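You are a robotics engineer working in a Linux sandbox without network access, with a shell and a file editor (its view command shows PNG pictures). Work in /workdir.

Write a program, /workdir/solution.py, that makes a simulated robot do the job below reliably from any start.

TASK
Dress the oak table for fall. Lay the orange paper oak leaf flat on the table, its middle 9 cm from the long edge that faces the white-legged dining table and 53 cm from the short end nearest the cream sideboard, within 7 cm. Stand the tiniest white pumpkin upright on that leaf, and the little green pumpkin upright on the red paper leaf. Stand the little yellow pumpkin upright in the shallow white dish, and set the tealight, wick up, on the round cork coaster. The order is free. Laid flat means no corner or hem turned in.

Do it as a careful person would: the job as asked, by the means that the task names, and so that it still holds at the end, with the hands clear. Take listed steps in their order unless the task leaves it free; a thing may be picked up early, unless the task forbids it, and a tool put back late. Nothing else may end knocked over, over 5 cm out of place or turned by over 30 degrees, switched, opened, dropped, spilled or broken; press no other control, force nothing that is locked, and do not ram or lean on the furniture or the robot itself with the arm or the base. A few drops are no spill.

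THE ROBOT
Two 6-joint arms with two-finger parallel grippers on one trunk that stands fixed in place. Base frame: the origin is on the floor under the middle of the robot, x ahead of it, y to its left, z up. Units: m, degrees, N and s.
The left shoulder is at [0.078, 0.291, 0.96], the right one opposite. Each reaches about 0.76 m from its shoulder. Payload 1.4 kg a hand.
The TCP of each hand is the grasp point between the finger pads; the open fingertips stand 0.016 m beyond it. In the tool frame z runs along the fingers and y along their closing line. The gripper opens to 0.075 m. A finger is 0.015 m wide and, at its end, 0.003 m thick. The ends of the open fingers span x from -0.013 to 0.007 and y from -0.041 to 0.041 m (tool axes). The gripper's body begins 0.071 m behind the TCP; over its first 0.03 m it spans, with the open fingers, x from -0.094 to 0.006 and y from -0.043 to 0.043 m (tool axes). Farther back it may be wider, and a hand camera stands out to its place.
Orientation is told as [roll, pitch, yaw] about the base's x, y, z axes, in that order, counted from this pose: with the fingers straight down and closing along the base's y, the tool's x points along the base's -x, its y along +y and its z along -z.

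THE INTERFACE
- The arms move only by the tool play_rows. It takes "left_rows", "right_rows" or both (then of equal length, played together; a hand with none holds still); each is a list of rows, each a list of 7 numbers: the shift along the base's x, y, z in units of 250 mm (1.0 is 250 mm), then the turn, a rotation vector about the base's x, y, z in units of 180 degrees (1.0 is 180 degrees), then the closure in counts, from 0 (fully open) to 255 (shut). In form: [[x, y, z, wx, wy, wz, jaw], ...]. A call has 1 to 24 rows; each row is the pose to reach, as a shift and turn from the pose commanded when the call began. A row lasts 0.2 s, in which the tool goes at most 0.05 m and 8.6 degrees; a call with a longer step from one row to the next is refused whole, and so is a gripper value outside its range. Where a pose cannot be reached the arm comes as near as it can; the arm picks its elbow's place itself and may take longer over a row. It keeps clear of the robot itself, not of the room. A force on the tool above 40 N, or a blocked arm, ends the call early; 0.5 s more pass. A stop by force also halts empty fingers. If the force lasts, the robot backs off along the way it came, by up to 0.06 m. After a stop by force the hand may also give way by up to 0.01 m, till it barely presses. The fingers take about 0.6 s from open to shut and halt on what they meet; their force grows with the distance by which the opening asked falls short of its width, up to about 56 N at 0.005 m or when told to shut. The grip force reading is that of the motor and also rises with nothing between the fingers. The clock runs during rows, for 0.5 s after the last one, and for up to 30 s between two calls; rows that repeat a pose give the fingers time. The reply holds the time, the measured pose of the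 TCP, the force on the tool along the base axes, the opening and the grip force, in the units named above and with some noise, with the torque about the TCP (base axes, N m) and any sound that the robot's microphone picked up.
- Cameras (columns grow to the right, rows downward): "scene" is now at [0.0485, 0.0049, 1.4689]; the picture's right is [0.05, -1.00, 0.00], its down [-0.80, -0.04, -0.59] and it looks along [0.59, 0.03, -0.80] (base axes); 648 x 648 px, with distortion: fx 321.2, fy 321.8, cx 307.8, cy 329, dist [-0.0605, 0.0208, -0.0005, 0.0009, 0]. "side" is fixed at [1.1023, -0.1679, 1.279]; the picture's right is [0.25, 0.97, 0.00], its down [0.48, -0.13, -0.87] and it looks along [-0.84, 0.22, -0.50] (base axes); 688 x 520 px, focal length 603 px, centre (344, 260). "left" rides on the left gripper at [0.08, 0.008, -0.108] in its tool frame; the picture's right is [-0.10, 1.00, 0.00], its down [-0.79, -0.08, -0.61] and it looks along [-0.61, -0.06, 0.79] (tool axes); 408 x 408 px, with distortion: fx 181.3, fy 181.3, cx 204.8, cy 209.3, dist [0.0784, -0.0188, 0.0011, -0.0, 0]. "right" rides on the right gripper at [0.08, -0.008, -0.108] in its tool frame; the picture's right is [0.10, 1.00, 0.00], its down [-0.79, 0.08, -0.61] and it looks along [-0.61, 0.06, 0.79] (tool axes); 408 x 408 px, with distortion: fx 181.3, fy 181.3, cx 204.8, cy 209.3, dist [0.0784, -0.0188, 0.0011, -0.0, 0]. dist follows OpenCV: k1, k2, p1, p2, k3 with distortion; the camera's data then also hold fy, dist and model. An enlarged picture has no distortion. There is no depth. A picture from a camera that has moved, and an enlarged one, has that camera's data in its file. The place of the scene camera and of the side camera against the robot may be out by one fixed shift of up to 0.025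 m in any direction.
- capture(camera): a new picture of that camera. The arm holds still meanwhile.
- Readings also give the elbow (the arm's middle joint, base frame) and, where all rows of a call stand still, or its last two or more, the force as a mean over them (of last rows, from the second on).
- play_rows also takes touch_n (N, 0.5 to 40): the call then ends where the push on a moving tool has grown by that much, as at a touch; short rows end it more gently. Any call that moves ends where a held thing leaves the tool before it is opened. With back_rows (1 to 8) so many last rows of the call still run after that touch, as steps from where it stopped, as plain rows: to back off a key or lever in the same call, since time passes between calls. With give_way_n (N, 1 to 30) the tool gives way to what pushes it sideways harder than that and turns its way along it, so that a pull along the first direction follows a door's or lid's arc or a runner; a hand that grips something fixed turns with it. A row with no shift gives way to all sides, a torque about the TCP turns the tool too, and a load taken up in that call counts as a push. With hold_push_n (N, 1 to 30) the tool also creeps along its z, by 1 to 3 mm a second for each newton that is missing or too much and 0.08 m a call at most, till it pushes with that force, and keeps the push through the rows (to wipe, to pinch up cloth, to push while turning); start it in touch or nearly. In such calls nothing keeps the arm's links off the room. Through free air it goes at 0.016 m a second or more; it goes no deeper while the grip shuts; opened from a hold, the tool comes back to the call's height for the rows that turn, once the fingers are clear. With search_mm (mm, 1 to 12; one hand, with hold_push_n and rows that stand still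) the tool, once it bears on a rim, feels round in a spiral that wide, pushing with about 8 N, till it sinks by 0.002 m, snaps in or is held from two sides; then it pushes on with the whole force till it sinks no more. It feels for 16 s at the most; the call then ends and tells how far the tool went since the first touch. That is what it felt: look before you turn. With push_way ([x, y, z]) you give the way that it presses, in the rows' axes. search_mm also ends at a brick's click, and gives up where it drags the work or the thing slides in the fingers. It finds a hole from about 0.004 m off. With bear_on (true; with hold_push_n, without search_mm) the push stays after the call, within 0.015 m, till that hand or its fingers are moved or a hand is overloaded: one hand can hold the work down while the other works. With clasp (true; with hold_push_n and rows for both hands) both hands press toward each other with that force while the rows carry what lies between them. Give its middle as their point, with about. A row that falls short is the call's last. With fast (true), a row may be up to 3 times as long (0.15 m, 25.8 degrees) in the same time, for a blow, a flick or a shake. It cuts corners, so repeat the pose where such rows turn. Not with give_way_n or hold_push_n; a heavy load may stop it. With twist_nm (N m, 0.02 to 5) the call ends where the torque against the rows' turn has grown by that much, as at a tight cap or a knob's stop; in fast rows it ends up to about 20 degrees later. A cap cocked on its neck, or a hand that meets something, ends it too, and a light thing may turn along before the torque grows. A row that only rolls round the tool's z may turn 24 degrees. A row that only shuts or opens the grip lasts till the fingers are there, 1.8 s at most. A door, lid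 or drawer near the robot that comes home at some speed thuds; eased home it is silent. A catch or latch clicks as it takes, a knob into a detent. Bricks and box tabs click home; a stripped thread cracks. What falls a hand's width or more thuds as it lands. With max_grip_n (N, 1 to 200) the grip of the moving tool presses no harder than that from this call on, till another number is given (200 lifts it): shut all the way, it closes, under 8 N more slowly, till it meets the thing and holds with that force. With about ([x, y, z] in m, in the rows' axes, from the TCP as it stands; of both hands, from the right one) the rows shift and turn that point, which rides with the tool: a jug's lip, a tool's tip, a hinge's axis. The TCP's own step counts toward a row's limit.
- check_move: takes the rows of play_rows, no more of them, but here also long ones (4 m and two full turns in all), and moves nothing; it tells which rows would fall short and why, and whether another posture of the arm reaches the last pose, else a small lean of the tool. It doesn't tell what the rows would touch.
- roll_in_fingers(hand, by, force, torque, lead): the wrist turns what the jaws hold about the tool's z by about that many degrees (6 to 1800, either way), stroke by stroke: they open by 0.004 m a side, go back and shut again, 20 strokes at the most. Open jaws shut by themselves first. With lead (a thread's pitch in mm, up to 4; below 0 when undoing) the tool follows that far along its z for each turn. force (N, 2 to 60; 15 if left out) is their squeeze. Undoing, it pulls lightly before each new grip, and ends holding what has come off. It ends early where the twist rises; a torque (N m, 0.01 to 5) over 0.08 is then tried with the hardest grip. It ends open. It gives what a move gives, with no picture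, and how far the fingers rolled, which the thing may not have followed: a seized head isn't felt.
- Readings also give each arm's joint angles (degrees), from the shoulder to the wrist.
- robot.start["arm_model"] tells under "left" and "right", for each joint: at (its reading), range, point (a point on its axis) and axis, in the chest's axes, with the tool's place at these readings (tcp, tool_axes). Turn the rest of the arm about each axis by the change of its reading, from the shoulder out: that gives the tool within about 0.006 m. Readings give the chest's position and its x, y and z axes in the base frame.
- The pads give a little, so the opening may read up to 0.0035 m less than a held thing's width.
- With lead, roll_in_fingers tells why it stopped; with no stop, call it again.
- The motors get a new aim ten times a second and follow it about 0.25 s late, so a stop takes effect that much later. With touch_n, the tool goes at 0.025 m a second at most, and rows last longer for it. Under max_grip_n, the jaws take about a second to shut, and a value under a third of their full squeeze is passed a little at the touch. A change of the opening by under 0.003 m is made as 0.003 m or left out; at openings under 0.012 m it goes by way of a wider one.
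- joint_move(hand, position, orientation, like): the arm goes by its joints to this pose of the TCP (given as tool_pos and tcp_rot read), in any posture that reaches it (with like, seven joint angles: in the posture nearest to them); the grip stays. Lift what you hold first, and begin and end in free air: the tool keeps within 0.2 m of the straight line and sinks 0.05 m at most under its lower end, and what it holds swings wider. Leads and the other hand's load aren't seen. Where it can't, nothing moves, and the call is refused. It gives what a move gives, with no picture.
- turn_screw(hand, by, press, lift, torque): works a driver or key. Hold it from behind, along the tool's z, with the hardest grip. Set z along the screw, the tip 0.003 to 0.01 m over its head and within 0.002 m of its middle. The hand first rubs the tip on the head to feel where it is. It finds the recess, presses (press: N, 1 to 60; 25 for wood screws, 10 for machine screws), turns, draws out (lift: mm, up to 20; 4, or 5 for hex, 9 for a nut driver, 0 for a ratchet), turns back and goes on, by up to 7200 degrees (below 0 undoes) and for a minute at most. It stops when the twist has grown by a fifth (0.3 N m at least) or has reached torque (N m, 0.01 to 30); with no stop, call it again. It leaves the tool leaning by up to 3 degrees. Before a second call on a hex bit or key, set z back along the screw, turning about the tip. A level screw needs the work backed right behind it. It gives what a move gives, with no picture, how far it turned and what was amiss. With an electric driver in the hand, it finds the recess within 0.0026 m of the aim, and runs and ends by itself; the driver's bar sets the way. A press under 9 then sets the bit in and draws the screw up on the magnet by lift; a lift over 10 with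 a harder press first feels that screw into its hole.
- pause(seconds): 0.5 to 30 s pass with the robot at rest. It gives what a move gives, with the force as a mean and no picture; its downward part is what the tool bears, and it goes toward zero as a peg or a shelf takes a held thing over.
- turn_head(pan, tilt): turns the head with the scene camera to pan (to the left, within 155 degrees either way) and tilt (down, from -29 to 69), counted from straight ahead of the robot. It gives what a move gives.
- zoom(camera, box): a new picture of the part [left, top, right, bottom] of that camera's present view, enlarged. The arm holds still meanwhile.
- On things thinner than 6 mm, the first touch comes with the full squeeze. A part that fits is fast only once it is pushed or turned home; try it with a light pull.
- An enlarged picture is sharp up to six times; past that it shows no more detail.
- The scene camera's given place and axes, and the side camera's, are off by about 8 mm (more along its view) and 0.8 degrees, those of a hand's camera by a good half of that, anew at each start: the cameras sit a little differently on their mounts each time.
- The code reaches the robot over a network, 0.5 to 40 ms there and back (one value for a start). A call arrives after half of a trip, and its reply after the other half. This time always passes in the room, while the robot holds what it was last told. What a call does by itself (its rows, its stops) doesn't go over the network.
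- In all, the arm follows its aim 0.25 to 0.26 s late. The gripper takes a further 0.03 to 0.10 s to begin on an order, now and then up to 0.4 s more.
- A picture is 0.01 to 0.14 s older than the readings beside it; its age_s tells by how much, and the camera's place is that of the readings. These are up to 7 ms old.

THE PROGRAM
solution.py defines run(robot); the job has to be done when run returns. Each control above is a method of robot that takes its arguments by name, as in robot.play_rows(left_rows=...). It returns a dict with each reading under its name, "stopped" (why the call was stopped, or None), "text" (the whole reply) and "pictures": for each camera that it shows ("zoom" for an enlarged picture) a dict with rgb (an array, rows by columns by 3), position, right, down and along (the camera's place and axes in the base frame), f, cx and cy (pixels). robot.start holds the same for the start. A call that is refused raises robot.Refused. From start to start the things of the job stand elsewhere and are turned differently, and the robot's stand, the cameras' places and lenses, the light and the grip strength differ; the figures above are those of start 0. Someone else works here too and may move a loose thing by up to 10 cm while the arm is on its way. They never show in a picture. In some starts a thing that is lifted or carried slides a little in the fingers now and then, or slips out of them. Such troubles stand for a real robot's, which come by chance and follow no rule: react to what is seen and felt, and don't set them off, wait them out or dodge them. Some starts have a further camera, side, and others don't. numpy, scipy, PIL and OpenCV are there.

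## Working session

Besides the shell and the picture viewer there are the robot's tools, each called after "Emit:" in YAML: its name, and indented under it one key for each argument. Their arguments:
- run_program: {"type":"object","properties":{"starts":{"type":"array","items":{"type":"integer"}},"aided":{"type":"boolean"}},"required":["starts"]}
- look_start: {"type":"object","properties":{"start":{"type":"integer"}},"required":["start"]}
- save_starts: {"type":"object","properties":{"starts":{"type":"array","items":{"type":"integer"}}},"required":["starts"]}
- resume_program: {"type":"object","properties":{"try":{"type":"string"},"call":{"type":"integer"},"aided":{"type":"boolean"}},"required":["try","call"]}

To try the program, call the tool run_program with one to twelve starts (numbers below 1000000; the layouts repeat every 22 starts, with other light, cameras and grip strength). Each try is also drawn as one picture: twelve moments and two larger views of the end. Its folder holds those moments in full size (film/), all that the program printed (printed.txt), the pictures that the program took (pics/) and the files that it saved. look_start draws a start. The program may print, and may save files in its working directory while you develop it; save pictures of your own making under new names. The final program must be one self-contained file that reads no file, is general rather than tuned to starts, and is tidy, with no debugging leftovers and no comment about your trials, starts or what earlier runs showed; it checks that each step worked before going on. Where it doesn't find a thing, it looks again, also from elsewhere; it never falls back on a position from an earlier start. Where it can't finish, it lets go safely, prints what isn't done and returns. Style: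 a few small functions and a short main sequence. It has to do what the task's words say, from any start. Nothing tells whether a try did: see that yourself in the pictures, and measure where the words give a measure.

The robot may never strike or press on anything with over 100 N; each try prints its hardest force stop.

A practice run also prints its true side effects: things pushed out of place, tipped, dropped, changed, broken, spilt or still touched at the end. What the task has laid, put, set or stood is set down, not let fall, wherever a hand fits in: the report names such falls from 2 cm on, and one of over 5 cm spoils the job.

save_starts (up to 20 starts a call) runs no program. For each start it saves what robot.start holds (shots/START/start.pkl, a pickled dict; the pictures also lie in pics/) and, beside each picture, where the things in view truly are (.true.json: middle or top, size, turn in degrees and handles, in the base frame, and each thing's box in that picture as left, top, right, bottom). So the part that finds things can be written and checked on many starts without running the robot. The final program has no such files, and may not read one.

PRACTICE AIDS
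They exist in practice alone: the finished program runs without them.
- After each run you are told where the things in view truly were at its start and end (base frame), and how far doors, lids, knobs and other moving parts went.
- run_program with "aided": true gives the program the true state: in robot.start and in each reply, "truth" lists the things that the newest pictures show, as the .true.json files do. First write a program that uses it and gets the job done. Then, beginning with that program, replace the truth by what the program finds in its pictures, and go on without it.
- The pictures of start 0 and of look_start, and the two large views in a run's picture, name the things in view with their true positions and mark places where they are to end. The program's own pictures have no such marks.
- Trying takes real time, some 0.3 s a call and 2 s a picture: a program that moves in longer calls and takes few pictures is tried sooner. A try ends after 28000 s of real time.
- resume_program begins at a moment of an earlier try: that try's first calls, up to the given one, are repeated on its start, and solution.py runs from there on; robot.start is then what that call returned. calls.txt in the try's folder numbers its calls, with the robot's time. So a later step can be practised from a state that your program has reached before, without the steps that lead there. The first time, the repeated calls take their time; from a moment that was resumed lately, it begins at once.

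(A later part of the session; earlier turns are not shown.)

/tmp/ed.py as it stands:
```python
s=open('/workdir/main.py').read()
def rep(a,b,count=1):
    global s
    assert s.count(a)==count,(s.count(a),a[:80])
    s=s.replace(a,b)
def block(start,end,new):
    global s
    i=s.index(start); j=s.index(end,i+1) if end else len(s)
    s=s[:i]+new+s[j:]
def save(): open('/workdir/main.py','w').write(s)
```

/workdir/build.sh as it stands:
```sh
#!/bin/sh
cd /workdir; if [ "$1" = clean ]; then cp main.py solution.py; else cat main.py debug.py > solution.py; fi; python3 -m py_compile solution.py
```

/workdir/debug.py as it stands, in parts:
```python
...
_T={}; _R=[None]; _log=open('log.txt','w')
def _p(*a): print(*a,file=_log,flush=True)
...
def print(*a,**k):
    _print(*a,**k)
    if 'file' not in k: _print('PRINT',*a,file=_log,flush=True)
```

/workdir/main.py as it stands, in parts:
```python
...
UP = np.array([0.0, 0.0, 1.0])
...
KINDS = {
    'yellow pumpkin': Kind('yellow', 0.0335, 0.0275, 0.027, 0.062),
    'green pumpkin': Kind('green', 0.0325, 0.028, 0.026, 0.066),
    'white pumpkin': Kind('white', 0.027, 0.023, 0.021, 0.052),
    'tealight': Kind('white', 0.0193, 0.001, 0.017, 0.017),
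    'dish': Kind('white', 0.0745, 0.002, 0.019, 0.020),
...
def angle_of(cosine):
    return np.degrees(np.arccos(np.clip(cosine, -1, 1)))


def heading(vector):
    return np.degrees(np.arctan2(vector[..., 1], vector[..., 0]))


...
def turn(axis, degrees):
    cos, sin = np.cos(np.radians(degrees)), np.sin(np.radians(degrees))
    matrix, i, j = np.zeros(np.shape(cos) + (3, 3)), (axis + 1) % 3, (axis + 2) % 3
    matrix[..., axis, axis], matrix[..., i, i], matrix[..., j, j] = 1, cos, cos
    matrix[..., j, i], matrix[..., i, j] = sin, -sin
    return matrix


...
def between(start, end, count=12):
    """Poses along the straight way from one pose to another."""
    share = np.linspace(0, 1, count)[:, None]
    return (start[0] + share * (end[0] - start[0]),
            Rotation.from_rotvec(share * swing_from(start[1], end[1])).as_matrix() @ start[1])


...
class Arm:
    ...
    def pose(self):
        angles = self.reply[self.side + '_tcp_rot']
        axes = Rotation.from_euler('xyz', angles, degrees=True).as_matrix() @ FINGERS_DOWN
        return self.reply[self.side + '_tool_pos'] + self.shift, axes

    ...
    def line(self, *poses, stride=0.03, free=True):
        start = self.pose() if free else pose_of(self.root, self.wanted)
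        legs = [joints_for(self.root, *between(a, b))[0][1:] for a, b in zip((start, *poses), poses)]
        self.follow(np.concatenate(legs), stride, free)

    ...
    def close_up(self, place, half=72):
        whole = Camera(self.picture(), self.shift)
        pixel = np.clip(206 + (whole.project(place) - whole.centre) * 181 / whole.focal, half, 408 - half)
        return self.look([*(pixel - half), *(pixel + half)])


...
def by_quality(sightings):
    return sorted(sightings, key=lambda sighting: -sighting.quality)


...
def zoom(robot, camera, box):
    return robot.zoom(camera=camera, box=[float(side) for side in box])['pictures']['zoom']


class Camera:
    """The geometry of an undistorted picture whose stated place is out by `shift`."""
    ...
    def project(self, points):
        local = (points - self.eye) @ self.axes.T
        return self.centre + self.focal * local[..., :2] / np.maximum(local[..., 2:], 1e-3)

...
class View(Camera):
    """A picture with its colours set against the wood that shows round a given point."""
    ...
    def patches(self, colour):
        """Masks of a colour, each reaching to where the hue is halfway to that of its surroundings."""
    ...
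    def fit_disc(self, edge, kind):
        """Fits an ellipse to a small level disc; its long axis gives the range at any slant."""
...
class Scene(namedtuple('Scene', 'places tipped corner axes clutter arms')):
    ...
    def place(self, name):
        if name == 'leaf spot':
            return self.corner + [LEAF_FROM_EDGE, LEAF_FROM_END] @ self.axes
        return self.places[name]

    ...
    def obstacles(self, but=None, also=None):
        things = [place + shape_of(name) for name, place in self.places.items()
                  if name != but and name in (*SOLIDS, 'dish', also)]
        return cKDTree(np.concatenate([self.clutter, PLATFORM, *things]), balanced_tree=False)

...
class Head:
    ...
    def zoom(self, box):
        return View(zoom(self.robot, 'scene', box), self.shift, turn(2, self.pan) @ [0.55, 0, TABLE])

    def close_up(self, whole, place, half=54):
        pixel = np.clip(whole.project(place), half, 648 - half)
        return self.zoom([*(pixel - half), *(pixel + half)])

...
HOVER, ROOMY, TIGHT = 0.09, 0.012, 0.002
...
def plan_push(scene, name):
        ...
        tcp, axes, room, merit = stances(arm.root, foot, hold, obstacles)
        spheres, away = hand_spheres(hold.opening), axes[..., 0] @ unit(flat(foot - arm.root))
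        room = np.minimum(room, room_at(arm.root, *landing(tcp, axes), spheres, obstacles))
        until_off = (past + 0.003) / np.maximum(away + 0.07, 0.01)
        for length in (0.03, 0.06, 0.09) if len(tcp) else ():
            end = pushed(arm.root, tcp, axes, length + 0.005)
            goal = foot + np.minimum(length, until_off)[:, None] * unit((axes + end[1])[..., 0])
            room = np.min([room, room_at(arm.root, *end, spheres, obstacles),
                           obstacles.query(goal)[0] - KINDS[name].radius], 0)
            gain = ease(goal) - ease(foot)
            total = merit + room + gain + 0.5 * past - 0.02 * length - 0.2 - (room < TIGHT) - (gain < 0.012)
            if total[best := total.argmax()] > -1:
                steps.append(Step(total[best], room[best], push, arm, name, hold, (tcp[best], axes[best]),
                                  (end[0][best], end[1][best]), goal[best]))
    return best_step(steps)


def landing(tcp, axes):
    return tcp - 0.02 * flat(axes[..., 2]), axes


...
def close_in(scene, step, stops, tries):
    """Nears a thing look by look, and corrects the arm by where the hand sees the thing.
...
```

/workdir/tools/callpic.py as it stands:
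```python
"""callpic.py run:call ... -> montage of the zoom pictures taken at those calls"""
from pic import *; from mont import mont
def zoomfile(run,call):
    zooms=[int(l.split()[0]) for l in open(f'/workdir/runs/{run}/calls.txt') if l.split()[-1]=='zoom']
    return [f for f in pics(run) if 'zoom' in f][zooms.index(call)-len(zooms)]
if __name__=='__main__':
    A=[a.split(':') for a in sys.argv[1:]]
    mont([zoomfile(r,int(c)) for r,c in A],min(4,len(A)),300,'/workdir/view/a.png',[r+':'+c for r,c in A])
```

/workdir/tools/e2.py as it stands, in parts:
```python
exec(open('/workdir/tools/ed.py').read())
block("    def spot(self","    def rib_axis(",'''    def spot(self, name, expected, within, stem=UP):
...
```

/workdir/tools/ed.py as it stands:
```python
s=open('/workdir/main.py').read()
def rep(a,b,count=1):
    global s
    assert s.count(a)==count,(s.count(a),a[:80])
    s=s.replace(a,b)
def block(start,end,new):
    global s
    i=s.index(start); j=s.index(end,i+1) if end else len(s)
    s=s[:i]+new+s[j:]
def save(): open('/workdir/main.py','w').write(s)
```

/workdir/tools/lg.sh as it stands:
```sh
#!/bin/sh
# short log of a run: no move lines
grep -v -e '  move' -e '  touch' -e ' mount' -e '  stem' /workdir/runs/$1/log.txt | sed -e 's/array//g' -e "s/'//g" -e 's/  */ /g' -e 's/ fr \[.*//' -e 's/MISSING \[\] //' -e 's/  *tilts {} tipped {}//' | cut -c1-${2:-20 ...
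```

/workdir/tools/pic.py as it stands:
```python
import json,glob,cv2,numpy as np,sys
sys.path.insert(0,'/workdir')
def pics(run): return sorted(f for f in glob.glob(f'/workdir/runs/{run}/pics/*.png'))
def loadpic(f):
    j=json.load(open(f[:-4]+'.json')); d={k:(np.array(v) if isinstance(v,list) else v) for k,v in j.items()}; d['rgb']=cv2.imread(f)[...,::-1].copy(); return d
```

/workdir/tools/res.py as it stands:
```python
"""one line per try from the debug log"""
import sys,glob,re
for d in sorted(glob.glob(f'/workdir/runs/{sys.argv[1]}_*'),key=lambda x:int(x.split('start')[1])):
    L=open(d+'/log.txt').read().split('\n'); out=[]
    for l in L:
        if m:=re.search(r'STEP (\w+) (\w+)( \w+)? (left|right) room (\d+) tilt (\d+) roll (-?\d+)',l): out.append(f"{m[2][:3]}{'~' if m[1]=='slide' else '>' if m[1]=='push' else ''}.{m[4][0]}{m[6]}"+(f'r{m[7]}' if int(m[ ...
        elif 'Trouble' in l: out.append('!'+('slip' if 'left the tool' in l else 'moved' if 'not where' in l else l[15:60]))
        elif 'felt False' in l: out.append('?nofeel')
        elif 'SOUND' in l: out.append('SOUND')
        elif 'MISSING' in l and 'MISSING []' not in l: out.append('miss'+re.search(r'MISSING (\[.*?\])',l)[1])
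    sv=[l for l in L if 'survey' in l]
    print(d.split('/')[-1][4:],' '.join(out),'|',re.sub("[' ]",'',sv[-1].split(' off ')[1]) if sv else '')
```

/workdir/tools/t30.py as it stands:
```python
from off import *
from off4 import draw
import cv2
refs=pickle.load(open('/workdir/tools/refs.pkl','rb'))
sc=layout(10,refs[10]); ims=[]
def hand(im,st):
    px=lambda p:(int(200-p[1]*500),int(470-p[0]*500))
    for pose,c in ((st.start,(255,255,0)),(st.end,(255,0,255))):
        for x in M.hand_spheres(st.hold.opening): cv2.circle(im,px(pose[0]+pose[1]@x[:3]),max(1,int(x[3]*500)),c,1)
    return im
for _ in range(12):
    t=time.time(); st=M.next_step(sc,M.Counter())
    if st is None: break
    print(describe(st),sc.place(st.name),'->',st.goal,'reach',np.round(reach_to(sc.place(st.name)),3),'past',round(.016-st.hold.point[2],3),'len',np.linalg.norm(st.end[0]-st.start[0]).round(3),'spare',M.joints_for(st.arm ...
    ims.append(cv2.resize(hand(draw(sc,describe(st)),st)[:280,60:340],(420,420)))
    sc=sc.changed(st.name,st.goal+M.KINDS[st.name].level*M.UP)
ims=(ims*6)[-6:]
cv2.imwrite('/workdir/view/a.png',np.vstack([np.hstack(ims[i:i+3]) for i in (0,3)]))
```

```bash
cd /workdir; cat > /tmp/e1.py <<'EOF'
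exec(open('/workdir/tools/ed.py').read())
rep("0.5 * past - 0.02 * length","0.5 * past + 0.03 * length")
rep("""                           obstacles.query(goal)[0] - KINDS[name].radius], 0)
            gain""","""                           obstacles.query(goal)[0] - KINDS[name].radius,
                           ((goal - scene.corner) @ scene.axes.T).min(1) - 0.05], 0)
            gain""")
save()
EOF
python3 /tmp/e1.py; ./build.sh; cd tools; export OMP_NUM_THREADS=1; python3 t30.py | head -3
```

```text
tea> r r4 t72 ro90 y-10>y-10 [ 0.774 -0.011  0.797] -> [0.768 0.017 0.78 ] reach [0.779 0.77 ] past 0.005 len 0.063 spare 0.0013 merit -0.165 2
gre l r24 t20 y0>y10 [0.563 0.16  0.806] -> [0.477 0.322 0.78 ] reach [0.522 0.682] past 0.013 len 0.182 spare 0.0459 merit 0.023 6
oak~ r r6 t48 y0>y-13 [ 0.759 -0.229  0.78 ] -> [ 0.638 -0.114  0.78 ] reach [0.877 0.703] past 0.0 len 0.167 spare 0.0076 merit 0.001 1
```

Emit:
run_program:
  starts: [10,32]
  aided: true

```text
start 10: the program ran to its end; ended at 372 s after 219 calls; force stops 0; side effects: none; picture: runs/036_start10/film.png
truly, at the start (base frame, m): paper oak leaf middle [0.759, -0.229, 0.78], its own corners [[0.849, -0.201, 0.78], [0.698, -0.197, 0.78], [0.715, -0.276, 0.78], [0.819, -0.256, 0.78]], 100% lying open; table edge near the pumpkin candle top [0.629, -0.106, 0.78], turned -135.0 degrees; tiny white pumpkin middle [0.606, -0.025, 0.806], turned 36.0 degrees; tealight middle [0.774, -0.011, 0.788], turned -38.0 degrees; coaster top [0.679, 0.184, 0.786], turned -135.0 degrees; little green pumpkin middle [0.563, 0.16, 0.813], turned 131.0 degrees; red paper leaf middle [0.477, 0.322, 0.78], its own corners [[0.529, 0.402, 0.78], [0.411, 0.305, 0.78], [0.476, 0.257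, 0.78], [0.541, 0.338, 0.78]], 100% lying open; little yellow pumpkin middle [0.335, 0.238, 0.811], turned 122.0 degrees; candle dish top [0.431, 0.106, 0.786], turned -135.0 degrees; white candle dish middle [0.431, 0.106, 0.79], turned -135.0 degrees; coaster middle [0.679, 0.184, 0.783], turned -135.0 degrees
truly, at the end (base frame, m): paper oak leaf middle [0.655, -0.116, 0.78], its own corners [[0.746, -0.09, 0.78], [0.595, -0.083, 0.78], [0.61, -0.162, 0.78], [0.715, -0.145, 0.78]], 100% lying open; table edge near the pumpkin candle top [0.629, -0.106, 0.78], turned -135.0 degrees; tiny white pumpkin middle [0.654, -0.111, 0.807], turned 26.0 degrees; tealight middle [0.785, 0.017, 0.788], turned -40.0 degrees; coaster top [0.679, 0.184, 0.786], turned -135.0 degrees; little green pumpkin middle [0.486, 0.324, 0.813], turned 141.0 degrees; red paper leaf middle [0.477, 0.322, 0.78], its own corners [[0.529, 0.402, 0.78], [0.411, 0.305, 0.78], [0.476, 0.257, 0.78], [0.541, 0.338, 0.78]], 100% lying open; little yellow pumpkin middle [0.433, 0.106, 0.817], turned 47.0 degrees; candle dish top [0.431, 0.106, 0.786], turned -135.0 degrees
truly, parts that move: lighter gas slider slides from 0 (shut) to 12 (open) mm: 0 at the start, 0 to 0 on the way, 0 at the end
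Not in place: tealight.

start 32: the program ran to its end; ended at 421 s after 237 calls; force stops 0; side effects: none; picture: runs/036_start32/film.png
truly, at the start (base frame, m): paper oak leaf middle [0.759, -0.229, 0.78], its own corners [[0.849, -0.201, 0.78], [0.698, -0.197, 0.78], [0.715, -0.276, 0.78], [0.819, -0.256, 0.78]], 100% lying open; table edge near the pumpkin candle top [0.629, -0.106, 0.78], turned -135.0 degrees; tiny white pumpkin middle [0.606, -0.025, 0.806], turned 36.0 degrees; tealight middle [0.774, -0.011, 0.788], turned -38.0 degrees; coaster top [0.679, 0.184, 0.786], turned -135.0 degrees; little green pumpkin middle [0.563, 0.16, 0.813], turned 131.0 degrees; red paper leaf middle [0.477, 0.322, 0.78], its own corners [[0.529, 0.402, 0.78], [0.411, 0.305, 0.78], [0.476, 0.257, 0.78], [0.541, 0.338, 0.78]], 100% lying open; little yellow pumpkin middle [0.335, 0.238, 0.811], turned 122.0 degrees; candle dish top [0.431, 0.106, 0.786], turned -135.0 degrees; white candle dish middle [0.431, 0.106, 0.79], turned -135.0 degrees; coaster middle [0.679, 0.184, 0.783], turned -135.0 degrees
truly, at the end (base frame, m): paper oak leaf middle [0.657, -0.118, 0.78], its own corners [[0.748, -0.093, 0.78], [0.598, -0.084, 0.78], [0.611, -0.163, 0.78], [0.716, -0.147, 0.78]], 100% lying open; table edge near the pumpkin candle top [0.629, -0.106, 0.78], turned -135.0 degrees; tiny white pumpkin middle [0.657, -0.116, 0.806], turned 27.0 degrees; tealight middle [0.782, 0.03, 0.788], turned -58.0 degrees; coaster top [0.679, 0.184, 0.786], turned -135.0 degrees; little green pumpkin middle [0.481, 0.321, 0.813], turned 159.0 degrees; red paper leaf middle [0.48, 0.322, 0.78], its own corners [[0.532, 0.402, 0.78], [0.414, 0.305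, 0.78], [0.479, 0.258, 0.78], [0.544, 0.339, 0.78]], 100% lying open; little yellow pumpkin middle [0.438, 0.107, 0.817], turned 94.0 degrees; candle dish top [0.431, 0.106, 0.786], turned -135.0 degrees
truly, parts that move: lighter trigger slides from 0 (shut) to 9 (open) mm: -0 at the start, -0 to -0 on the way, -0 at the end
Trouble: the green pumpkin is not where it was thought to be
Not in place: tealight.
```

```bash
cd /workdir; python3 tools/res.py 036; for s in 10 32; do echo == $s; sed -e 's/array//g' runs/036_start$s/log.txt | grep -v stem | awk '/STEP push tealight/{f=1} f{print} /survey/{f=0}' | cut -c1-170; done; tools/lg.sh 036_start32 | grep -B4 -A8 Trouble
```

```text
start10 tea>.r72r90(2) tea>.r74r90(3) gre.l20 oak~.r46(8) whi.r42 yel.l20 | {tea:200,gre:11,oak:22,whi:5,yel:1}tilts{}tipped{}
start32 tea>.r74r90(4) tea>.r76r90(2) gre.l20 !moved gre.l20 oak~.r46(8) whi.r40 yel.r20 | {tea:185,gre:1,oak:26,whi:4,yel:6}tilts{}tipped{}
== 10
[51 76s] STEP push tealight right room 2 tilt 72 roll 90 from [772.2 -56.6 811.9] to [745.6  26.7 780.4]
[54 91s]    move z 896.6 err [1.9 0.4 4.3] dq [0.01, 0.09, -0.96, 0.57, -0.09, -0.17] F [4.3, 1.2, 0.7] w 32.9
[56 91s]   spot tealight (([ 0.3, -0.3, -0.7]), 'dz -0.3', 'vs true', ([ -7., -16.]))
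[57 93s]    move z 850.0 err [-0.3 -0.9  2.3] dq [-0.06, -0.51, 0.76, -0.55, 0.01, -0.1] F [-13.0, -4.1, 2.6] w 32.9
[59 93s]   spot tealight (([-3.1, -0.4, -1. ]), 'dz -0.6', 'vs true', ([-10., -16.]))
[62 105s]    touch z 808.1 err [ 2.9 -1.9  6. ] dq [-0.17, -0.46, 0.0, -0.04, -0.22, 0.09] F [5.5, 2.1, -1.4] w 32.9
[64 111s]    move z 884.0 err [-0.5 -1.3 -4.5] dq [-0.04, 0.17, 0.46, -0.33, -0.15, 0.04] F [8.7, 4.2, -1.9] w 32.9
[67 123s]    move z 1046.3 err [-0.4 -1.7 -1. ] dq [0.02, 0.27, 0.03, -0.29, 0.19, 0.02] F [-1.1, -3.5, 3.3] w 32.9
[75 127s] survey shift 4.0 [ -2. -20.   3.] [  1. -21. -17.] yel[ -8. -14.] gre[ -8. -14.] tea[ -8. -16.] dis[ -7. -12.] coa[ -7. -15.] oak[ -7. -18.] red[ -5. -18.] whi[
[75 127s] STEP push tealight right room 3 tilt 74 roll 90 from [774.  -38.6 811.3] to [766.9  20.3 780. ]
[78 143s]    move z 890.8 err [ 0.5 -0.3 -0.9] dq [-0.11, 0.23, -0.15, -0.19, 0.31, -0.21] F [2.3, 0.1, 1.9] w 32.9
[80 143s]   spot tealight (([2.2, 0.2, 2.3]), 'dz 2.3', 'vs true', ([ -5., -16.]))
[81 144s]    move z 849.5 err [0.1 0.6 2.5] dq [0.05, -0.19, 0.07, -0.19, -0.03, -0.14] F [3.1, 1.2, -0.4] w 32.9
[83 144s]   spot tealight (([-0.9, -2.4, -0.4]), 'dz -0.4', 'vs true', ([ -9., -18.]))
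[85 153s]    touch z 800.3 err [-0.3 -0.4 -1.5] dq [-0.0, -0.09, 0.65, -0.66, -0.07, 0.11] F [-9.7, -4.3, 2.6] w 32.9
[86 158s]    move z 876.2 err [-1.2 -0.4 -4.5] dq [-0.09, 0.12, 0.28, 0.19, 0.4, -0.02] F [9.1, 3.9, -2.7] w 32.9
[89 170s]    move z 1045.3 err [-1.6 -2.5 -0. ] dq [-0.13, 0.43, -0.29, -0.34, 0.23, 0.16] F [1.4, -1.8, 0.6] w 32.9
[97 175s] survey shift 4.0 [ -2. -20.   3.] [  0. -19. -19.] yel[ -8. -14.] gre[ -8. -14.] tea[ -6. -16.] dis[ -7. -12.] coa[ -7. -15.] oak[ -6. -18.] red[ -5. -18.] whi[
== 32
[51 77s] STEP push tealight right room 4 tilt 74 roll 90 from [771.8 -64.3 811.6] to [746.9  19.6 780.3]
[54 92s]    move z 893.0 err [ 1.2 -0.8  1. ] dq [-0.04, 0.08, -0.43, 0.35, -0.2, -0.05] F [1.4, -0.2, 1.9] w 33.1
[56 92s]   spot tealight (([-0.6, -2.1, -0.2]), 'dz 0.1', 'vs true', ([ -7., -25.]))
[57 93s]    move z 850.6 err [ 0.5 -0.1  3.3] dq [-0.01, -0.24, 0.17, -0.43, -0.03, -0.08] F [-12.7, -3.6, 2.5] w 33.1
[59 93s]   spot tealight (([-1.9, -1.4, -1.2]), 'dz -0.9', 'vs true', ([ -8., -24.]))
[61 103s]    touch z 802.9 err [ 1.3 -1.5  1.3] dq [-0.16, 0.24, -0.71, 0.37, 0.08, -0.02] F [9.1, 3.0, -1.4] w 33.1
[63 109s]    move z 878.3 err [-0.7 -1.  -5. ] dq [-0.01, 0.19, 0.35, -0.04, -0.19, 0.03] F [11.1, 4.8, -3.9] w 33.1
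[66 121s]    move z 1046.3 err [-1.1 -3.  -1.4] dq [0.01, 0.45, -0.0, -0.55, 0.25, 0.1] F [-1.5, -2.7, 3.0] w 33.1
[74 125s] survey shift 5.0 [0. 0. 0.] [  0. -26. -17.] yel[ -6. -22.] gre[ -7. -23.] dis[ -5. -21.] coa[ -8. -23.] oak[ -4. -25.] tea[ -6. -23.] red[ -5. -27.] whi[ -4. -
[74 125s] STEP push tealight right room 2 tilt 76 roll 90 from [768.9 -33.2 811.7] to [764.7  15.4 779.6]
[77 140s]    move z 894.1 err [ 0.8 -1.9  2.1] dq [-0.19, -0.21, 0.04, -0.03, 0.12, -0.45] F [-0.2, 0.9, 3.2] w 33.1
[79 140s]   spot tealight (([2.8, 0.1, 2.2]), 'dz 1.8', 'vs true', ([ -4., -23.]))
[80 142s]    move z 846.5 err [-0.1  0.2 -0.9] dq [0.05, 0.06, -0.02, 0.07, -0.13, -0.06] F [-12.2, -3.7, 2.9] w 33.1
[82 142s]   spot tealight (([-2.7, -0.8, -0.6]), 'dz -1.0', 'vs true', ([ -9., -24.]))
[84 150s]    touch z 811.2 err [ 2.6 -1.4  8.9] dq [-0.18, -0.63, 0.0, -0.17, 0.04, 0.05] F [-9.1, -3.2, 3.3] w 33.1
[86 156s]    move z 887.3 err [ 0.  -0.2 -4.3] dq [-0.05, 0.44, -0.14, -0.0, 0.15, -0.02] F [12.9, 5.0, -4.6] w 33.1
[89 169s]    move z 1046.6 err [-0.6 -1.3  0.4] dq [-0.04, 0.23, -0.25, -0.08, 0.13, 0.14] F [-1.0, -4.0, 3.4] w 33.1
[97 173s] survey shift 5.0 [0. 0. 0.] [  0. -25. -19.] yel[ -6. -22.] gre[ -7. -23.] dis[ -5. -21.] coa[ -8. -23.] oak[ -4. -25.] red[ -5. -27.] tea[ -7. -23.] whi[ -4. -
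[82 142s] spot tealight (([-2.7, -0.8, -0.6]), dz -1.0, vs true, ([ -9., -24.]))
[97 173s] survey shift 5.0 [0. 0. 0.] [ 0. -25. -19.] yel[ -6. -22.] gre[ -7. -23.] dis[ -5. -21.] coa[ -8. -23.] oak[ -4. -25.] red[ -5. -27.] tea[ -7. -23.] whi[ -4. -24.] off {tea: 185, gre: 179, o
[97 173s] STEP carry green pumpkin left room 24 tilt 20 roll 0 from [553.3 138. 808.1] to [472. 295.4 780. ]
[100 188s] spot green pumpkin (([ 1.5, 31.1, -5.9]), dz -7.0, vs true, ([-5., 8.]))
PRINT Trouble: the green pumpkin is not where it was thought to be
[111 203s] survey shift 5.0 [ -2. -31. 6.] [ 0. -25. -19.] yel[ -6. -22.] gre[ -7. -23.] tea[ -7. -23.] dis[ -5. -21.] coa[ -8. -23.] oak[ -5. -25.] red[ -5. -27.] whi[ -4. -24.] off {tea: 185, gre: 1
[111 203s] STEP carry green pumpkin left room 24 tilt 20 roll 0 from [553.3 138.2 808.1] to [472. 295.4 780. ]
[114 218s] spot green pumpkin (([-0.6, -4. , -1.9]), dz -2.9, vs true, ([ -8., -27.]))
[116 219s] spot green pumpkin (([ 2.1, -0.9, 2.6]), dz 1.5, vs true, ([ -5., -24.]))
[118 220s] spot green pumpkin (([ 1.8, -0.7, -0.4]), dz -1.5, vs true, ([ -5., -24.]))
[121 224s] fingers 0 w 59.7 8.4
[130 234s] felt True z 808.1
[132 236s] fingers 0.075 w 74.7 0.0
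```

```bash
cd /workdir; cat > exp_push.py <<'EOF'

class _Done(Exception): pass
def push(scene, step, tries):
    arm=step.arm
    close_in(scene, step, (HOVER, 0.04), tries)
    def look(tag):
        tcp,axes=arm.pose(); tip=tcp+axes@[.007,-.018,.016]
        arm.close_up(tip,90); t=_T['tealight'][0]+[off[0],off[1],0]
        _p('EXP',tag,'tip',tip*1000,'tea',t*1000,'tea in tool',((t+.008*UP-tip)@axes)*1000,'past plan',round(16-1000*step.hold.point[2]),'swing',round(heading(axes[:,2])-heading(t-arm.root),1),'elbow',arm.reply['right_joint angles'],'F',arm.reply['right_wrist_force'])
    off=scene.place('tealight')-_T['tealight'][0]
    low=lambda p:(p[0]-.01*UP,p[1])
    arm.line(low(landing(*step.start)),stride=.005,free=False); look('land')
    arm.line(low(step.start),stride=.005,free=False); look('start')
    for k,p in enumerate([*zip(*between(step.start,step.end,9))][1:]):
        arm.line(low(p),stride=.005,free=False); look(k)
        if k in (1,4): _R[0].zoom(camera='scene',box=[250.,220.,430.,400.])
    raise _Done
_run2=run
def run(robot):
    try: _run2(robot)
    except _Done: pass
EOF
cat main.py debug.py exp_push.py > solution.py
```

```text
(no output)
```

Emit:
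run_program:
  starts: [10]
  aided: true

```text
start 10: the program ran to its end; ended at 109 s after 91 calls; force stops 0; side effects: none; picture: runs/037_start10/film.png
truly, at the start (base frame, m): paper oak leaf middle [0.759, -0.229, 0.78], its own corners [[0.849, -0.201, 0.78], [0.698, -0.197, 0.78], [0.715, -0.276, 0.78], [0.819, -0.256, 0.78]], 100% lying open; table edge near the pumpkin candle top [0.629, -0.106, 0.78], turned -135.0 degrees; tiny white pumpkin middle [0.606, -0.025, 0.806], turned 36.0 degrees; tealight middle [0.774, -0.011, 0.788], turned -38.0 degrees; coaster top [0.679, 0.184, 0.786], turned -135.0 degrees; little green pumpkin middle [0.563, 0.16, 0.813], turned 131.0 degrees; red paper leaf middle [0.477, 0.322, 0.78], its own corners [[0.529, 0.402, 0.78], [0.411, 0.305, 0.78], [0.476, 0.257, 0.78], [0.541, 0.338, 0.78]], 100% lying open; little yellow pumpkin middle [0.335, 0.238, 0.811], turned 122.0 degrees; candle dish top [0.431, 0.106, 0.786], turned -135.0 degrees; white candle dish middle [0.431, 0.106, 0.79], turned -135.0 degrees; coaster middle [0.679, 0.184, 0.783], turned -135.0 degrees
truly, at the end (base frame, m): paper oak leaf middle [0.759, -0.229, 0.78], its own corners [[0.849, -0.201, 0.78], [0.698, -0.197, 0.78], [0.715, -0.276, 0.78], [0.819, -0.256, 0.78]], 100% lying open; tiny white pumpkin middle [0.606, -0.025, 0.806], turned 36.0 degrees; tealight middle [0.781, 0.008, 0.788], turned -38.0 degrees; coaster top [0.679, 0.184, 0.786], turned -135.0 degrees; little green pumpkin middle [0.563, 0.16, 0.813], turned 131.0 degrees; red paper leaf middle [0.477, 0.322, 0.78], its own corners [[0.529, 0.402, 0.78], [0.411, 0.305, 0.78], [0.476, 0.257, 0.78], [0.541, 0.338, 0.78]], 100%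 lying open; little yellow pumpkin middle [0.335, 0.238, 0.811], turned 122.0 degrees; candle dish top [0.431, 0.106, 0.786], turned -135.0 degrees; coaster middle [0.679, 0.184, 0.783], turned -135.0 degrees; brown carved bookend middle [0.907, -0.123, 0.878], turned -135.0 degrees; white candle dish middle [0.431, 0.106, 0.79], turned -135.0 degrees; thin coverless book middle [1.003, -0.215, 0.865], turned -135.0 degrees; glue-stained coverless book middle [1.024, -0.234, 0.86], turned -135.0 degrees; green candle lighter middle [0.896, 0.387, 0.79], turned -45.0 degrees; tall coverless book middle [1.046, -0.259, 0.864], turned -135.0 degrees; blue pumpkin lid middle [0.866, -0.378, 0.822], turned -171.0 degrees
```

```bash
cd /workdir; ./build.sh; grep -e EXP -e STEP -e spot runs/037_start10/log.txt | cut -c1-260; cd tools; awk '$1>58 && $NF=="zoom"{printf $1" "}' ../runs/037_start10/calls.txt; cat > t32.py <<'EOF'
from callpic import *
run=sys.argv[1]
fs=[zoomfile(run,int(c)) for c in sys.argv[2:]]
ims=[cv2.resize(cv2.imread(f),(420,420)) for f in fs]
cv2.imwrite('/workdir/view/a.png',np.vstack([np.hstack(ims[i:i+3]) for i in range(0,len(ims),3)]))
EOF
```

```text
[38 50s]   spot yellow pumpkin (array([ 1.3, 18.9, -2. ]), 'dz -1.4', 'vs true', array([-7.,  5.]))
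[44 72s]   spot dish (array([ 1.1, 21.5, 19. ]), 'dz 19.7', 'vs true', array([-6.,  9.]))
[51 76s] STEP push tealight right room 3 tilt 72 roll 90 from [772.5 -56.9 811.8] to [745.9  26.4 780.3]
[56 90s]   spot tealight (array([ 0.3, -0.1, -1. ]), 'dz -0.7', 'vs true', array([ -6., -16.]))
[59 92s]   spot tealight (array([-2.9,  0. , -0.5]), 'dz -0.3', 'vs true', array([ -9., -16.]))
EXP land tip [762.8 -54.3 782.9] tea [767.5 -26.6 788. ] tea in tool [24.7 16.5  8.7] past plan 5 swing -4.1 elbow [16.5, 81.5, 0.0, 46.5, -20.4, 88.0, 89.3] F [-4.8, -1.8, 2.3]
EXP start tip [775.9 -45.9 779.6] tea [767.5 -26.6 788. ] tea in tool [21.1 14.9 -6.6] past plan 5 swing -3.4 elbow [16.7, 90.5, 0.0, 27.9, -10.1, 87.5, 89.5] F [-8.4, -2.9, 2.2]
EXP 0 tip [776.1 -37.1 785.5] tea [768.5 -19.6 788. ] tea in tool [19.   9.6 -4.4] past plan 5 swing -3.6 elbow [17.4, 91.3, 0.0, 25.7, -9.7, 87.9, 89.5] F [0.6, 0.6, -0.5]
EXP 1 tip [770.3 -25.8 780.9] tea [771.5 -11.6 788. ] tea in tool [12.9 16.2  1.2] past plan 5 swing -3.2 elbow [18.4, 91.3, 0.0, 26.7, -10.6, 88.1, 89.5] F [13.1, 3.9, -5.0]
EXP 2 tip [765.7 -16.1 780.8] tea [774.5  -7.6 788. ] tea in tool [ 4.8 17.8  6.2] past plan 5 swing -2.6 elbow [19.2, 90.8, 0.0, 27.8, -11.3, 88.1, 89.6] F [7.1, 1.3, -2.2]
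EXP 3 tip [760.5  -4.4 780.7] tea [774.5  -7.6 788. ] tea in tool [-8.2 18.1  6.6] past plan 5 swing -1.8 elbow [20.2, 90.7, 0.0, 27.8, -11.0, 88.2, 89.5] F [0.8, 0.0, -0.7]
EXP 4 tip [754.5   7.4 779.6] tea [774.5  -7.6 788. ] tea in tool [-21.6  19.4   7. ] past plan 5 swing -0.8 elbow [21.2, 90.6, 0.0, 28.0, -10.9, 88.2, 89.5] F [-11.9, -4.1, 3.8]
EXP 5 tip [752.4  13.5 780.7] tea [774.5  -7.6 788. ] tea in tool [-28.2  18.2   6.7] past plan 5 swing -0.2 elbow [21.6, 91.1, 0.0, 27.3, -11.1, 88.2, 89.5] F [1.5, 0.1, -0.8]
EXP 6 tip [745.8  27.4 780.9] tea [774.5  -7.6 788. ] tea in tool [-43.8  17.9   6.4] past plan 5 swing 0.9 elbow [22.8, 91.2, 0.0, 27.0, -11.0, 88.2, 89.5] F [7.5, 2.4, -2.2]
EXP 7 tip [741.1  36.8 781.2] tea [774.5  -7.6 788. ] tea in tool [-54.4  17.6   6.2] past plan 5 swing 1.6 elbow [23.6, 91.0, 0.0, 27.2, -10.9, 88.4, 89.6] F [4.8, 1.9, -2.0]
59 61 62 64 65 67 68 70 71 72 74 75 77 78 80 81 82 84 85 87 88 90 91 
```

```bash
cd /workdir/tools; python3 t32.py 037_start10 62 65 68 71 75 78 81 64 72
```

```text
(no output)
```

View /workdir/view/a.png

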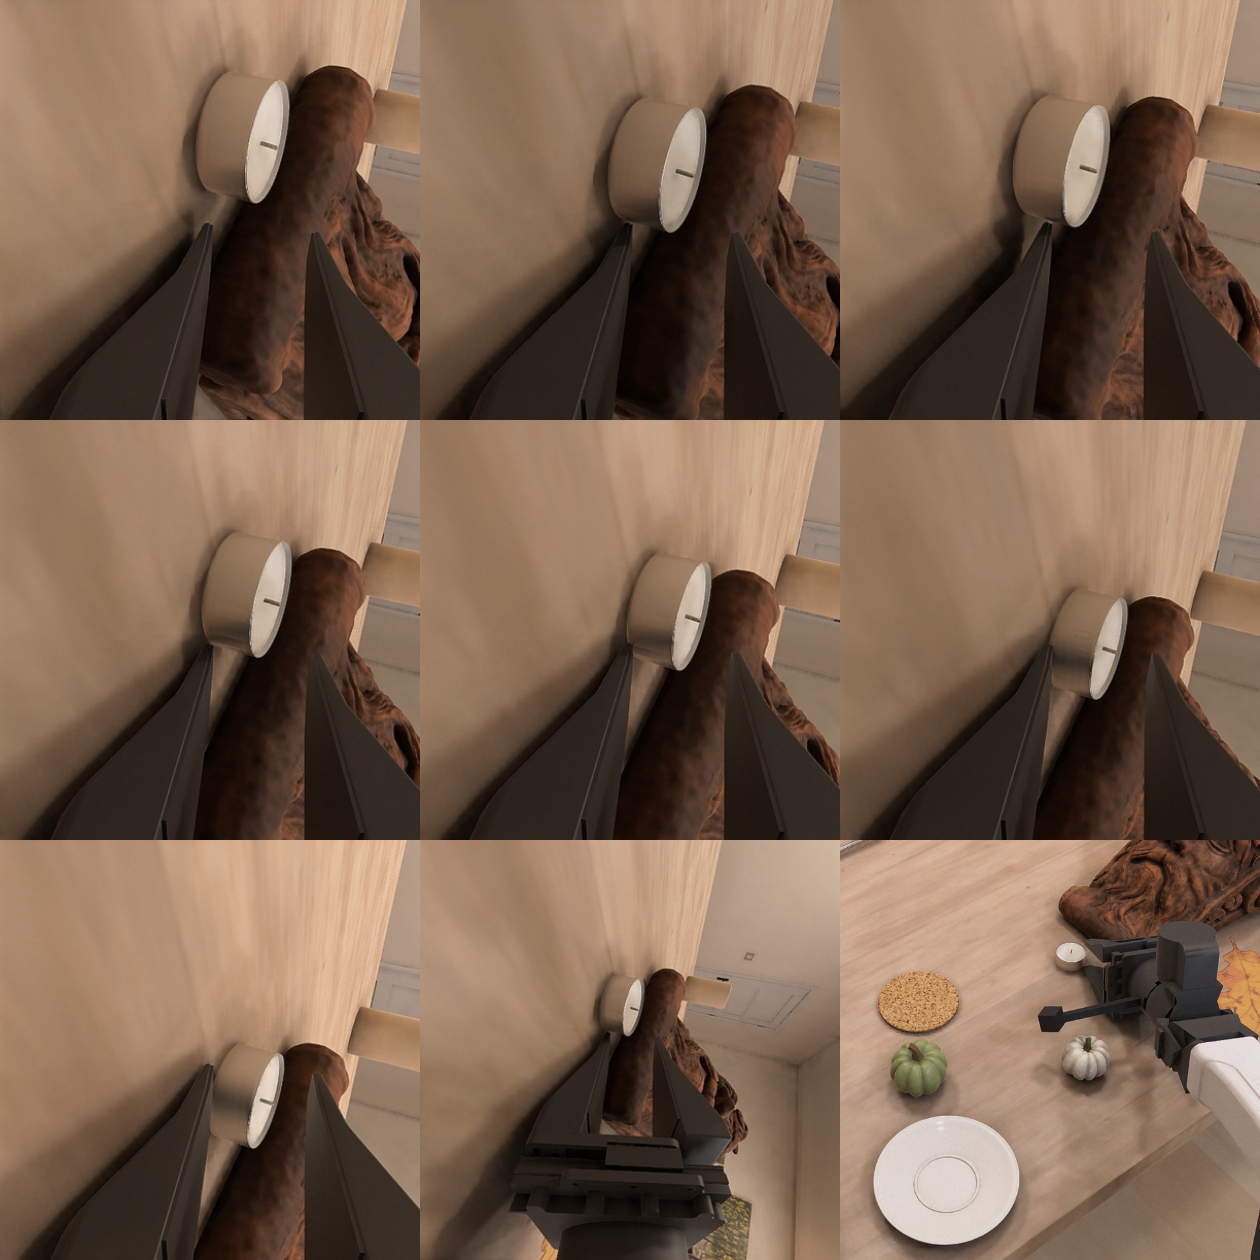

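```bash
cd /workdir/tools; grep mount ../runs/037_start10/log.txt; cat > t33.py <<'EOF'
from callpic import *
import main as M, pickle
from main import *
np.set_printoptions(precision=1,suppress=True,linewidth=200)
run='037_start10'
mount=np.array([float(x) for x in [l for l in open(f'/workdir/runs/{run}/log.txt') if 'mount' in l][1].split('[')[2].split(']')[0].split()])/1000
CAM=np.array([[.10,1,0],[-.79,.08,-.61],[-.61,.06,.79]]); u,_,vt=np.linalg.svd(CAM); CAM=u@vt
for whole,close in ((55,56),(58,59),(61,62),(64,65),(67,68),(70,71),(74,75),(77,78),(80,81)):
    w=Camera(loadpic(zoomfile(run,whole))); axes=w.axes.T@CAM; tcp=w.eye-axes@[.08,-.008,-.108]
    v=View(loadpic(zoomfile(run,close)),axes@mount,tcp)
    f=by_quality([v.fit_disc(e,KINDS['tealight']) for e in map(v.open_edge,v.patches('white')) if len(e)>40])
    if f: print(close,round(f[0].quality,2),'world',f[0].place*1000,'rel tip',((f[0].place-tcp)@axes-[.007,-.018,.016])*1000,'tilt',angle_of(-axes[2,2]).round(1))
EOF
python3 t33.py
```

```text
[10 13s]   mount [ 0.5 -0.4 -2.1]
[20 26s]   mount [ 3.5 -1.  -4.8]
56 0.93 world [768.7  -5.2 815.3] rel tip [ 24.  -64.6  57. ] tilt 72.4
59 0.73 world [765.8  -5.2 814.8] rel tip [ 25.6 -27.4  20.4] tilt 72.2
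62 0.55 world [762.3  -5.4 815.4] rel tip [26.  17.1  5.8] tilt 72.4
65 0.44 world [760.2  -5.6 816.4] rel tip [ 23.1  15.8 -12.1] tilt 71.7
68 0.5 world [768.6   3.6 815.1] rel tip [20.3 11.7 -2.1] tilt 72.7
71 0.5 world [770.2  11.8 816.7] rel tip [15.2 19.2  2.4] tilt 72.7
75 0.64 world [1055.2   99.8  797.7] rel tip [-16.8  90.  292.8] tilt 72.7
78 0.54 world [981.9 143.2 812.2] rel tip [ 33.9  89.5 239.3] tilt 72.5
81 0.45 world [772.8  14.5 815.9] rel tip [-20.4  21.5   7.6] tilt 72.3
```

```bash
cd /workdir; python3 - <<'EOF'
import glob,re,numpy as np
np.set_printoptions(precision=1,suppress=True)
M={}
for f in sorted(glob.glob('runs/0*/log.txt')):
    L=open(f).read().split('\n'); s=int(f.split('start')[1].split('/')[0])
    m=[np.array([float(x) for x in l.split('[')[2].split(']')[0].split()]) for l in L if ' mount [' in l]
    if len(m)==2 and f[5:8]>='016': M[s]=m
    tilt=None
    for l in L:
        if 'STEP' in l:
            g=re.search(r'STEP carry tealight (\w+) .*tilt (\d+)',l); tilt=int(g[2]) if g else None; side=g and g[1]
        if tilt is not None and 'felt True' in l:
            z=float(l.split('z')[-1]); t=np.radians(tilt); mm=m[side=='right'] if len(m)==2 else np.zeros(3)
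            print(f[5:-8],side,tilt,'lowest',round(z-16*np.cos(t)-max(7*np.sin(t),0)-780,1),'mount along',round(mm@[-.61,0,.79],1)); tilt=None
A=np.array([x for m in M.values() for x in m]); A=A[abs(A).sum(1)>0]
print(len(A),A.mean(0),A.std(0),'along',(A@[-.61,0,.79]).mean(),(A@[-.61,0,.79]).std(),'down',(A@[-.79,0,-.61]).mean(),(A@[-.79,0,-.61]).std())
EOF
```

```text
Traceback (most recent call last):
  File "<stdin>", line 13, in <module>
ValueError: could not convert string to float: '[38 59s]   felt True after 10.0'
```

```bash
cd /workdir; cat > tools/t34.py <<'EOF'
import glob,re,numpy as np
np.set_printoptions(precision=1,suppress=True)
M={}
for f in sorted(glob.glob('runs/0*/log.txt')):
    if f[5:8]<'016': continue
    L=open(f).read().split('\n'); s=int(f.split('start')[1].split('/')[0])
    m=[np.array([float(x) for x in l.split('[')[2].split(']')[0].split()]) for l in L if ' mount [' in l]
    if len(m)==2: M[s]=m
    tilt=None
    for l in L:
        if 'STEP' in l:
            g=re.search(r'STEP carry tealight (\w+) .*tilt (\d+)',l); tilt=int(g[2]) if g else None; side=g and g[1]
        if tilt is not None and 'felt True z' in l:
            z=float(l.split('z')[-1]); t=np.radians(tilt); mm=m[side=='right'] if len(m)==2 else np.zeros(3)
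            print(f[5:-8],side,tilt,'lowest',round(z-16*np.cos(t)-max(7*np.sin(t),0)-780,1),'mount along',round(mm@[-.61,0,.79],1)); tilt=None
A=np.array([x for m in M.values() for x in m]); A=A[abs(A).sum(1)>0]
print(len(A),A.mean(0),A.std(0),'along',(A@[-.61,0,.79]).mean(),(A@[-.61,0,.79]).std(),'down',(A@[-.79,0,-.61]).mean(),(A@[-.79,0,-.61]).std())
EOF
python3 tools/t34.py
```

```text
016_start12 left 48 lowest -9.0 mount along -7.5
016_start19 left 20 lowest -4.0 mount along -2.2
016_start4 right 50 lowest -6.9 mount along 1.7
016_start5 right 46 lowest -2.7 mount along -4.7
016_start8 right 44 lowest -8.3 mount along 3.5
016_start9 right 44 lowest 7.1 mount along -2.7
023_start44 right 48 lowest -2.7 mount along -10.6
023_start45 left 30 lowest -0.2 mount along -2.6
023_start46 right 46 lowest 13.8 mount along -3.3
023_start46 right 46 lowest 5.7 mount along -3.3
023_start46 right 52 lowest 10.9 mount along -3.3
023_start46 right 48 lowest 9.2 mount along -3.3
023_start46 right 48 lowest 8.8 mount along -3.3
023_start46 right 48 lowest 9.3 mount along -3.3
023_start46 right 48 lowest 7.3 mount along -3.3
023_start46 right 48 lowest 11.3 mount along -3.3
023_start50 right 46 lowest 6.6 mount along 3.8
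023_start55 right 30 lowest -2.2 mount along -9.2
023_start57 right 44 lowest -1.3 mount along 4.9
023_start58 right 40 lowest 12.6 mount along 2.0
023_start60 left 46 lowest 7.5 mount along -6.5
023_start62 right 50 lowest -13.5 mount along 7.1
023_start7 right 46 lowest 6.6 mount along -4.7
38 [-0.  -0.3 -1.5] [4.8 2.7 4. ] along -1.1297368421052632 5.330573187725246 down 0.9221052631578948 3.1984762720088886
```

```bash
cd /workdir/tools; cat > t35.py <<'EOF'
from callpic import *
from main import *
np.set_printoptions(precision=1,suppress=True,linewidth=200)
run='037_start10'; mount=np.array([3.5,-1,-4.8])/1000
CAM=np.array([[.10,1,0],[-.79,.08,-.61],[-.61,.06,.79]]); u,_,vt=np.linalg.svd(CAM); CAM=u@vt
ims=[]
for whole,close,true in ((74,75,[772.8,14.5,815.9]),(77,78,[772.8,14.5,815.9]),(80,81,[772.8,14.5,815.9]),(58,59,[765.8,-5.2,814.8])):
    w=Camera(loadpic(zoomfile(run,whole))); axes=w.axes.T@CAM; tcp=w.eye-axes@[.08,-.008,-.108]
    f=zoomfile(run,close); c=Camera(loadpic(f),axes@mount); im=cv2.imread(f); k=3; im=cv2.resize(im,None,fx=k,fy=k,interpolation=cv2.INTER_CUBIC)
    T=np.array(true)/1000; ring=turn(2,np.arange(0,360,10))[...,0]*.0193
    px=lambda p:tuple(((c.project(p)+.5)*k).astype(int))
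    for p in (*(T+ring),*(T+ring-.017*UP)): cv2.circle(im,px(p),2,(0,255,0),-1)
    for s in (-1,1):
        for y,col in ((.0165,(255,0,0)),(.020,(0,0,255))): cv2.circle(im,px(tcp+axes@[.004,s*y,.016]),3,col,-1)
    x,y=px(T); x=np.clip(x,310,im.shape[1]-310); y=np.clip(y+60,310,im.shape[0]-310); ims.append(im[y-310:y+310,x-310:x+310]); print(im.shape)
cv2.imwrite('/workdir/view/a.png',np.vstack([np.hstack(ims[:2]),np.hstack(ims[2:])]))
EOF
python3 t35.py
```

```text
(1224, 1224, 3)
(1224, 1224, 3)
(1224, 1224, 3)
(1224, 1224, 3)
```

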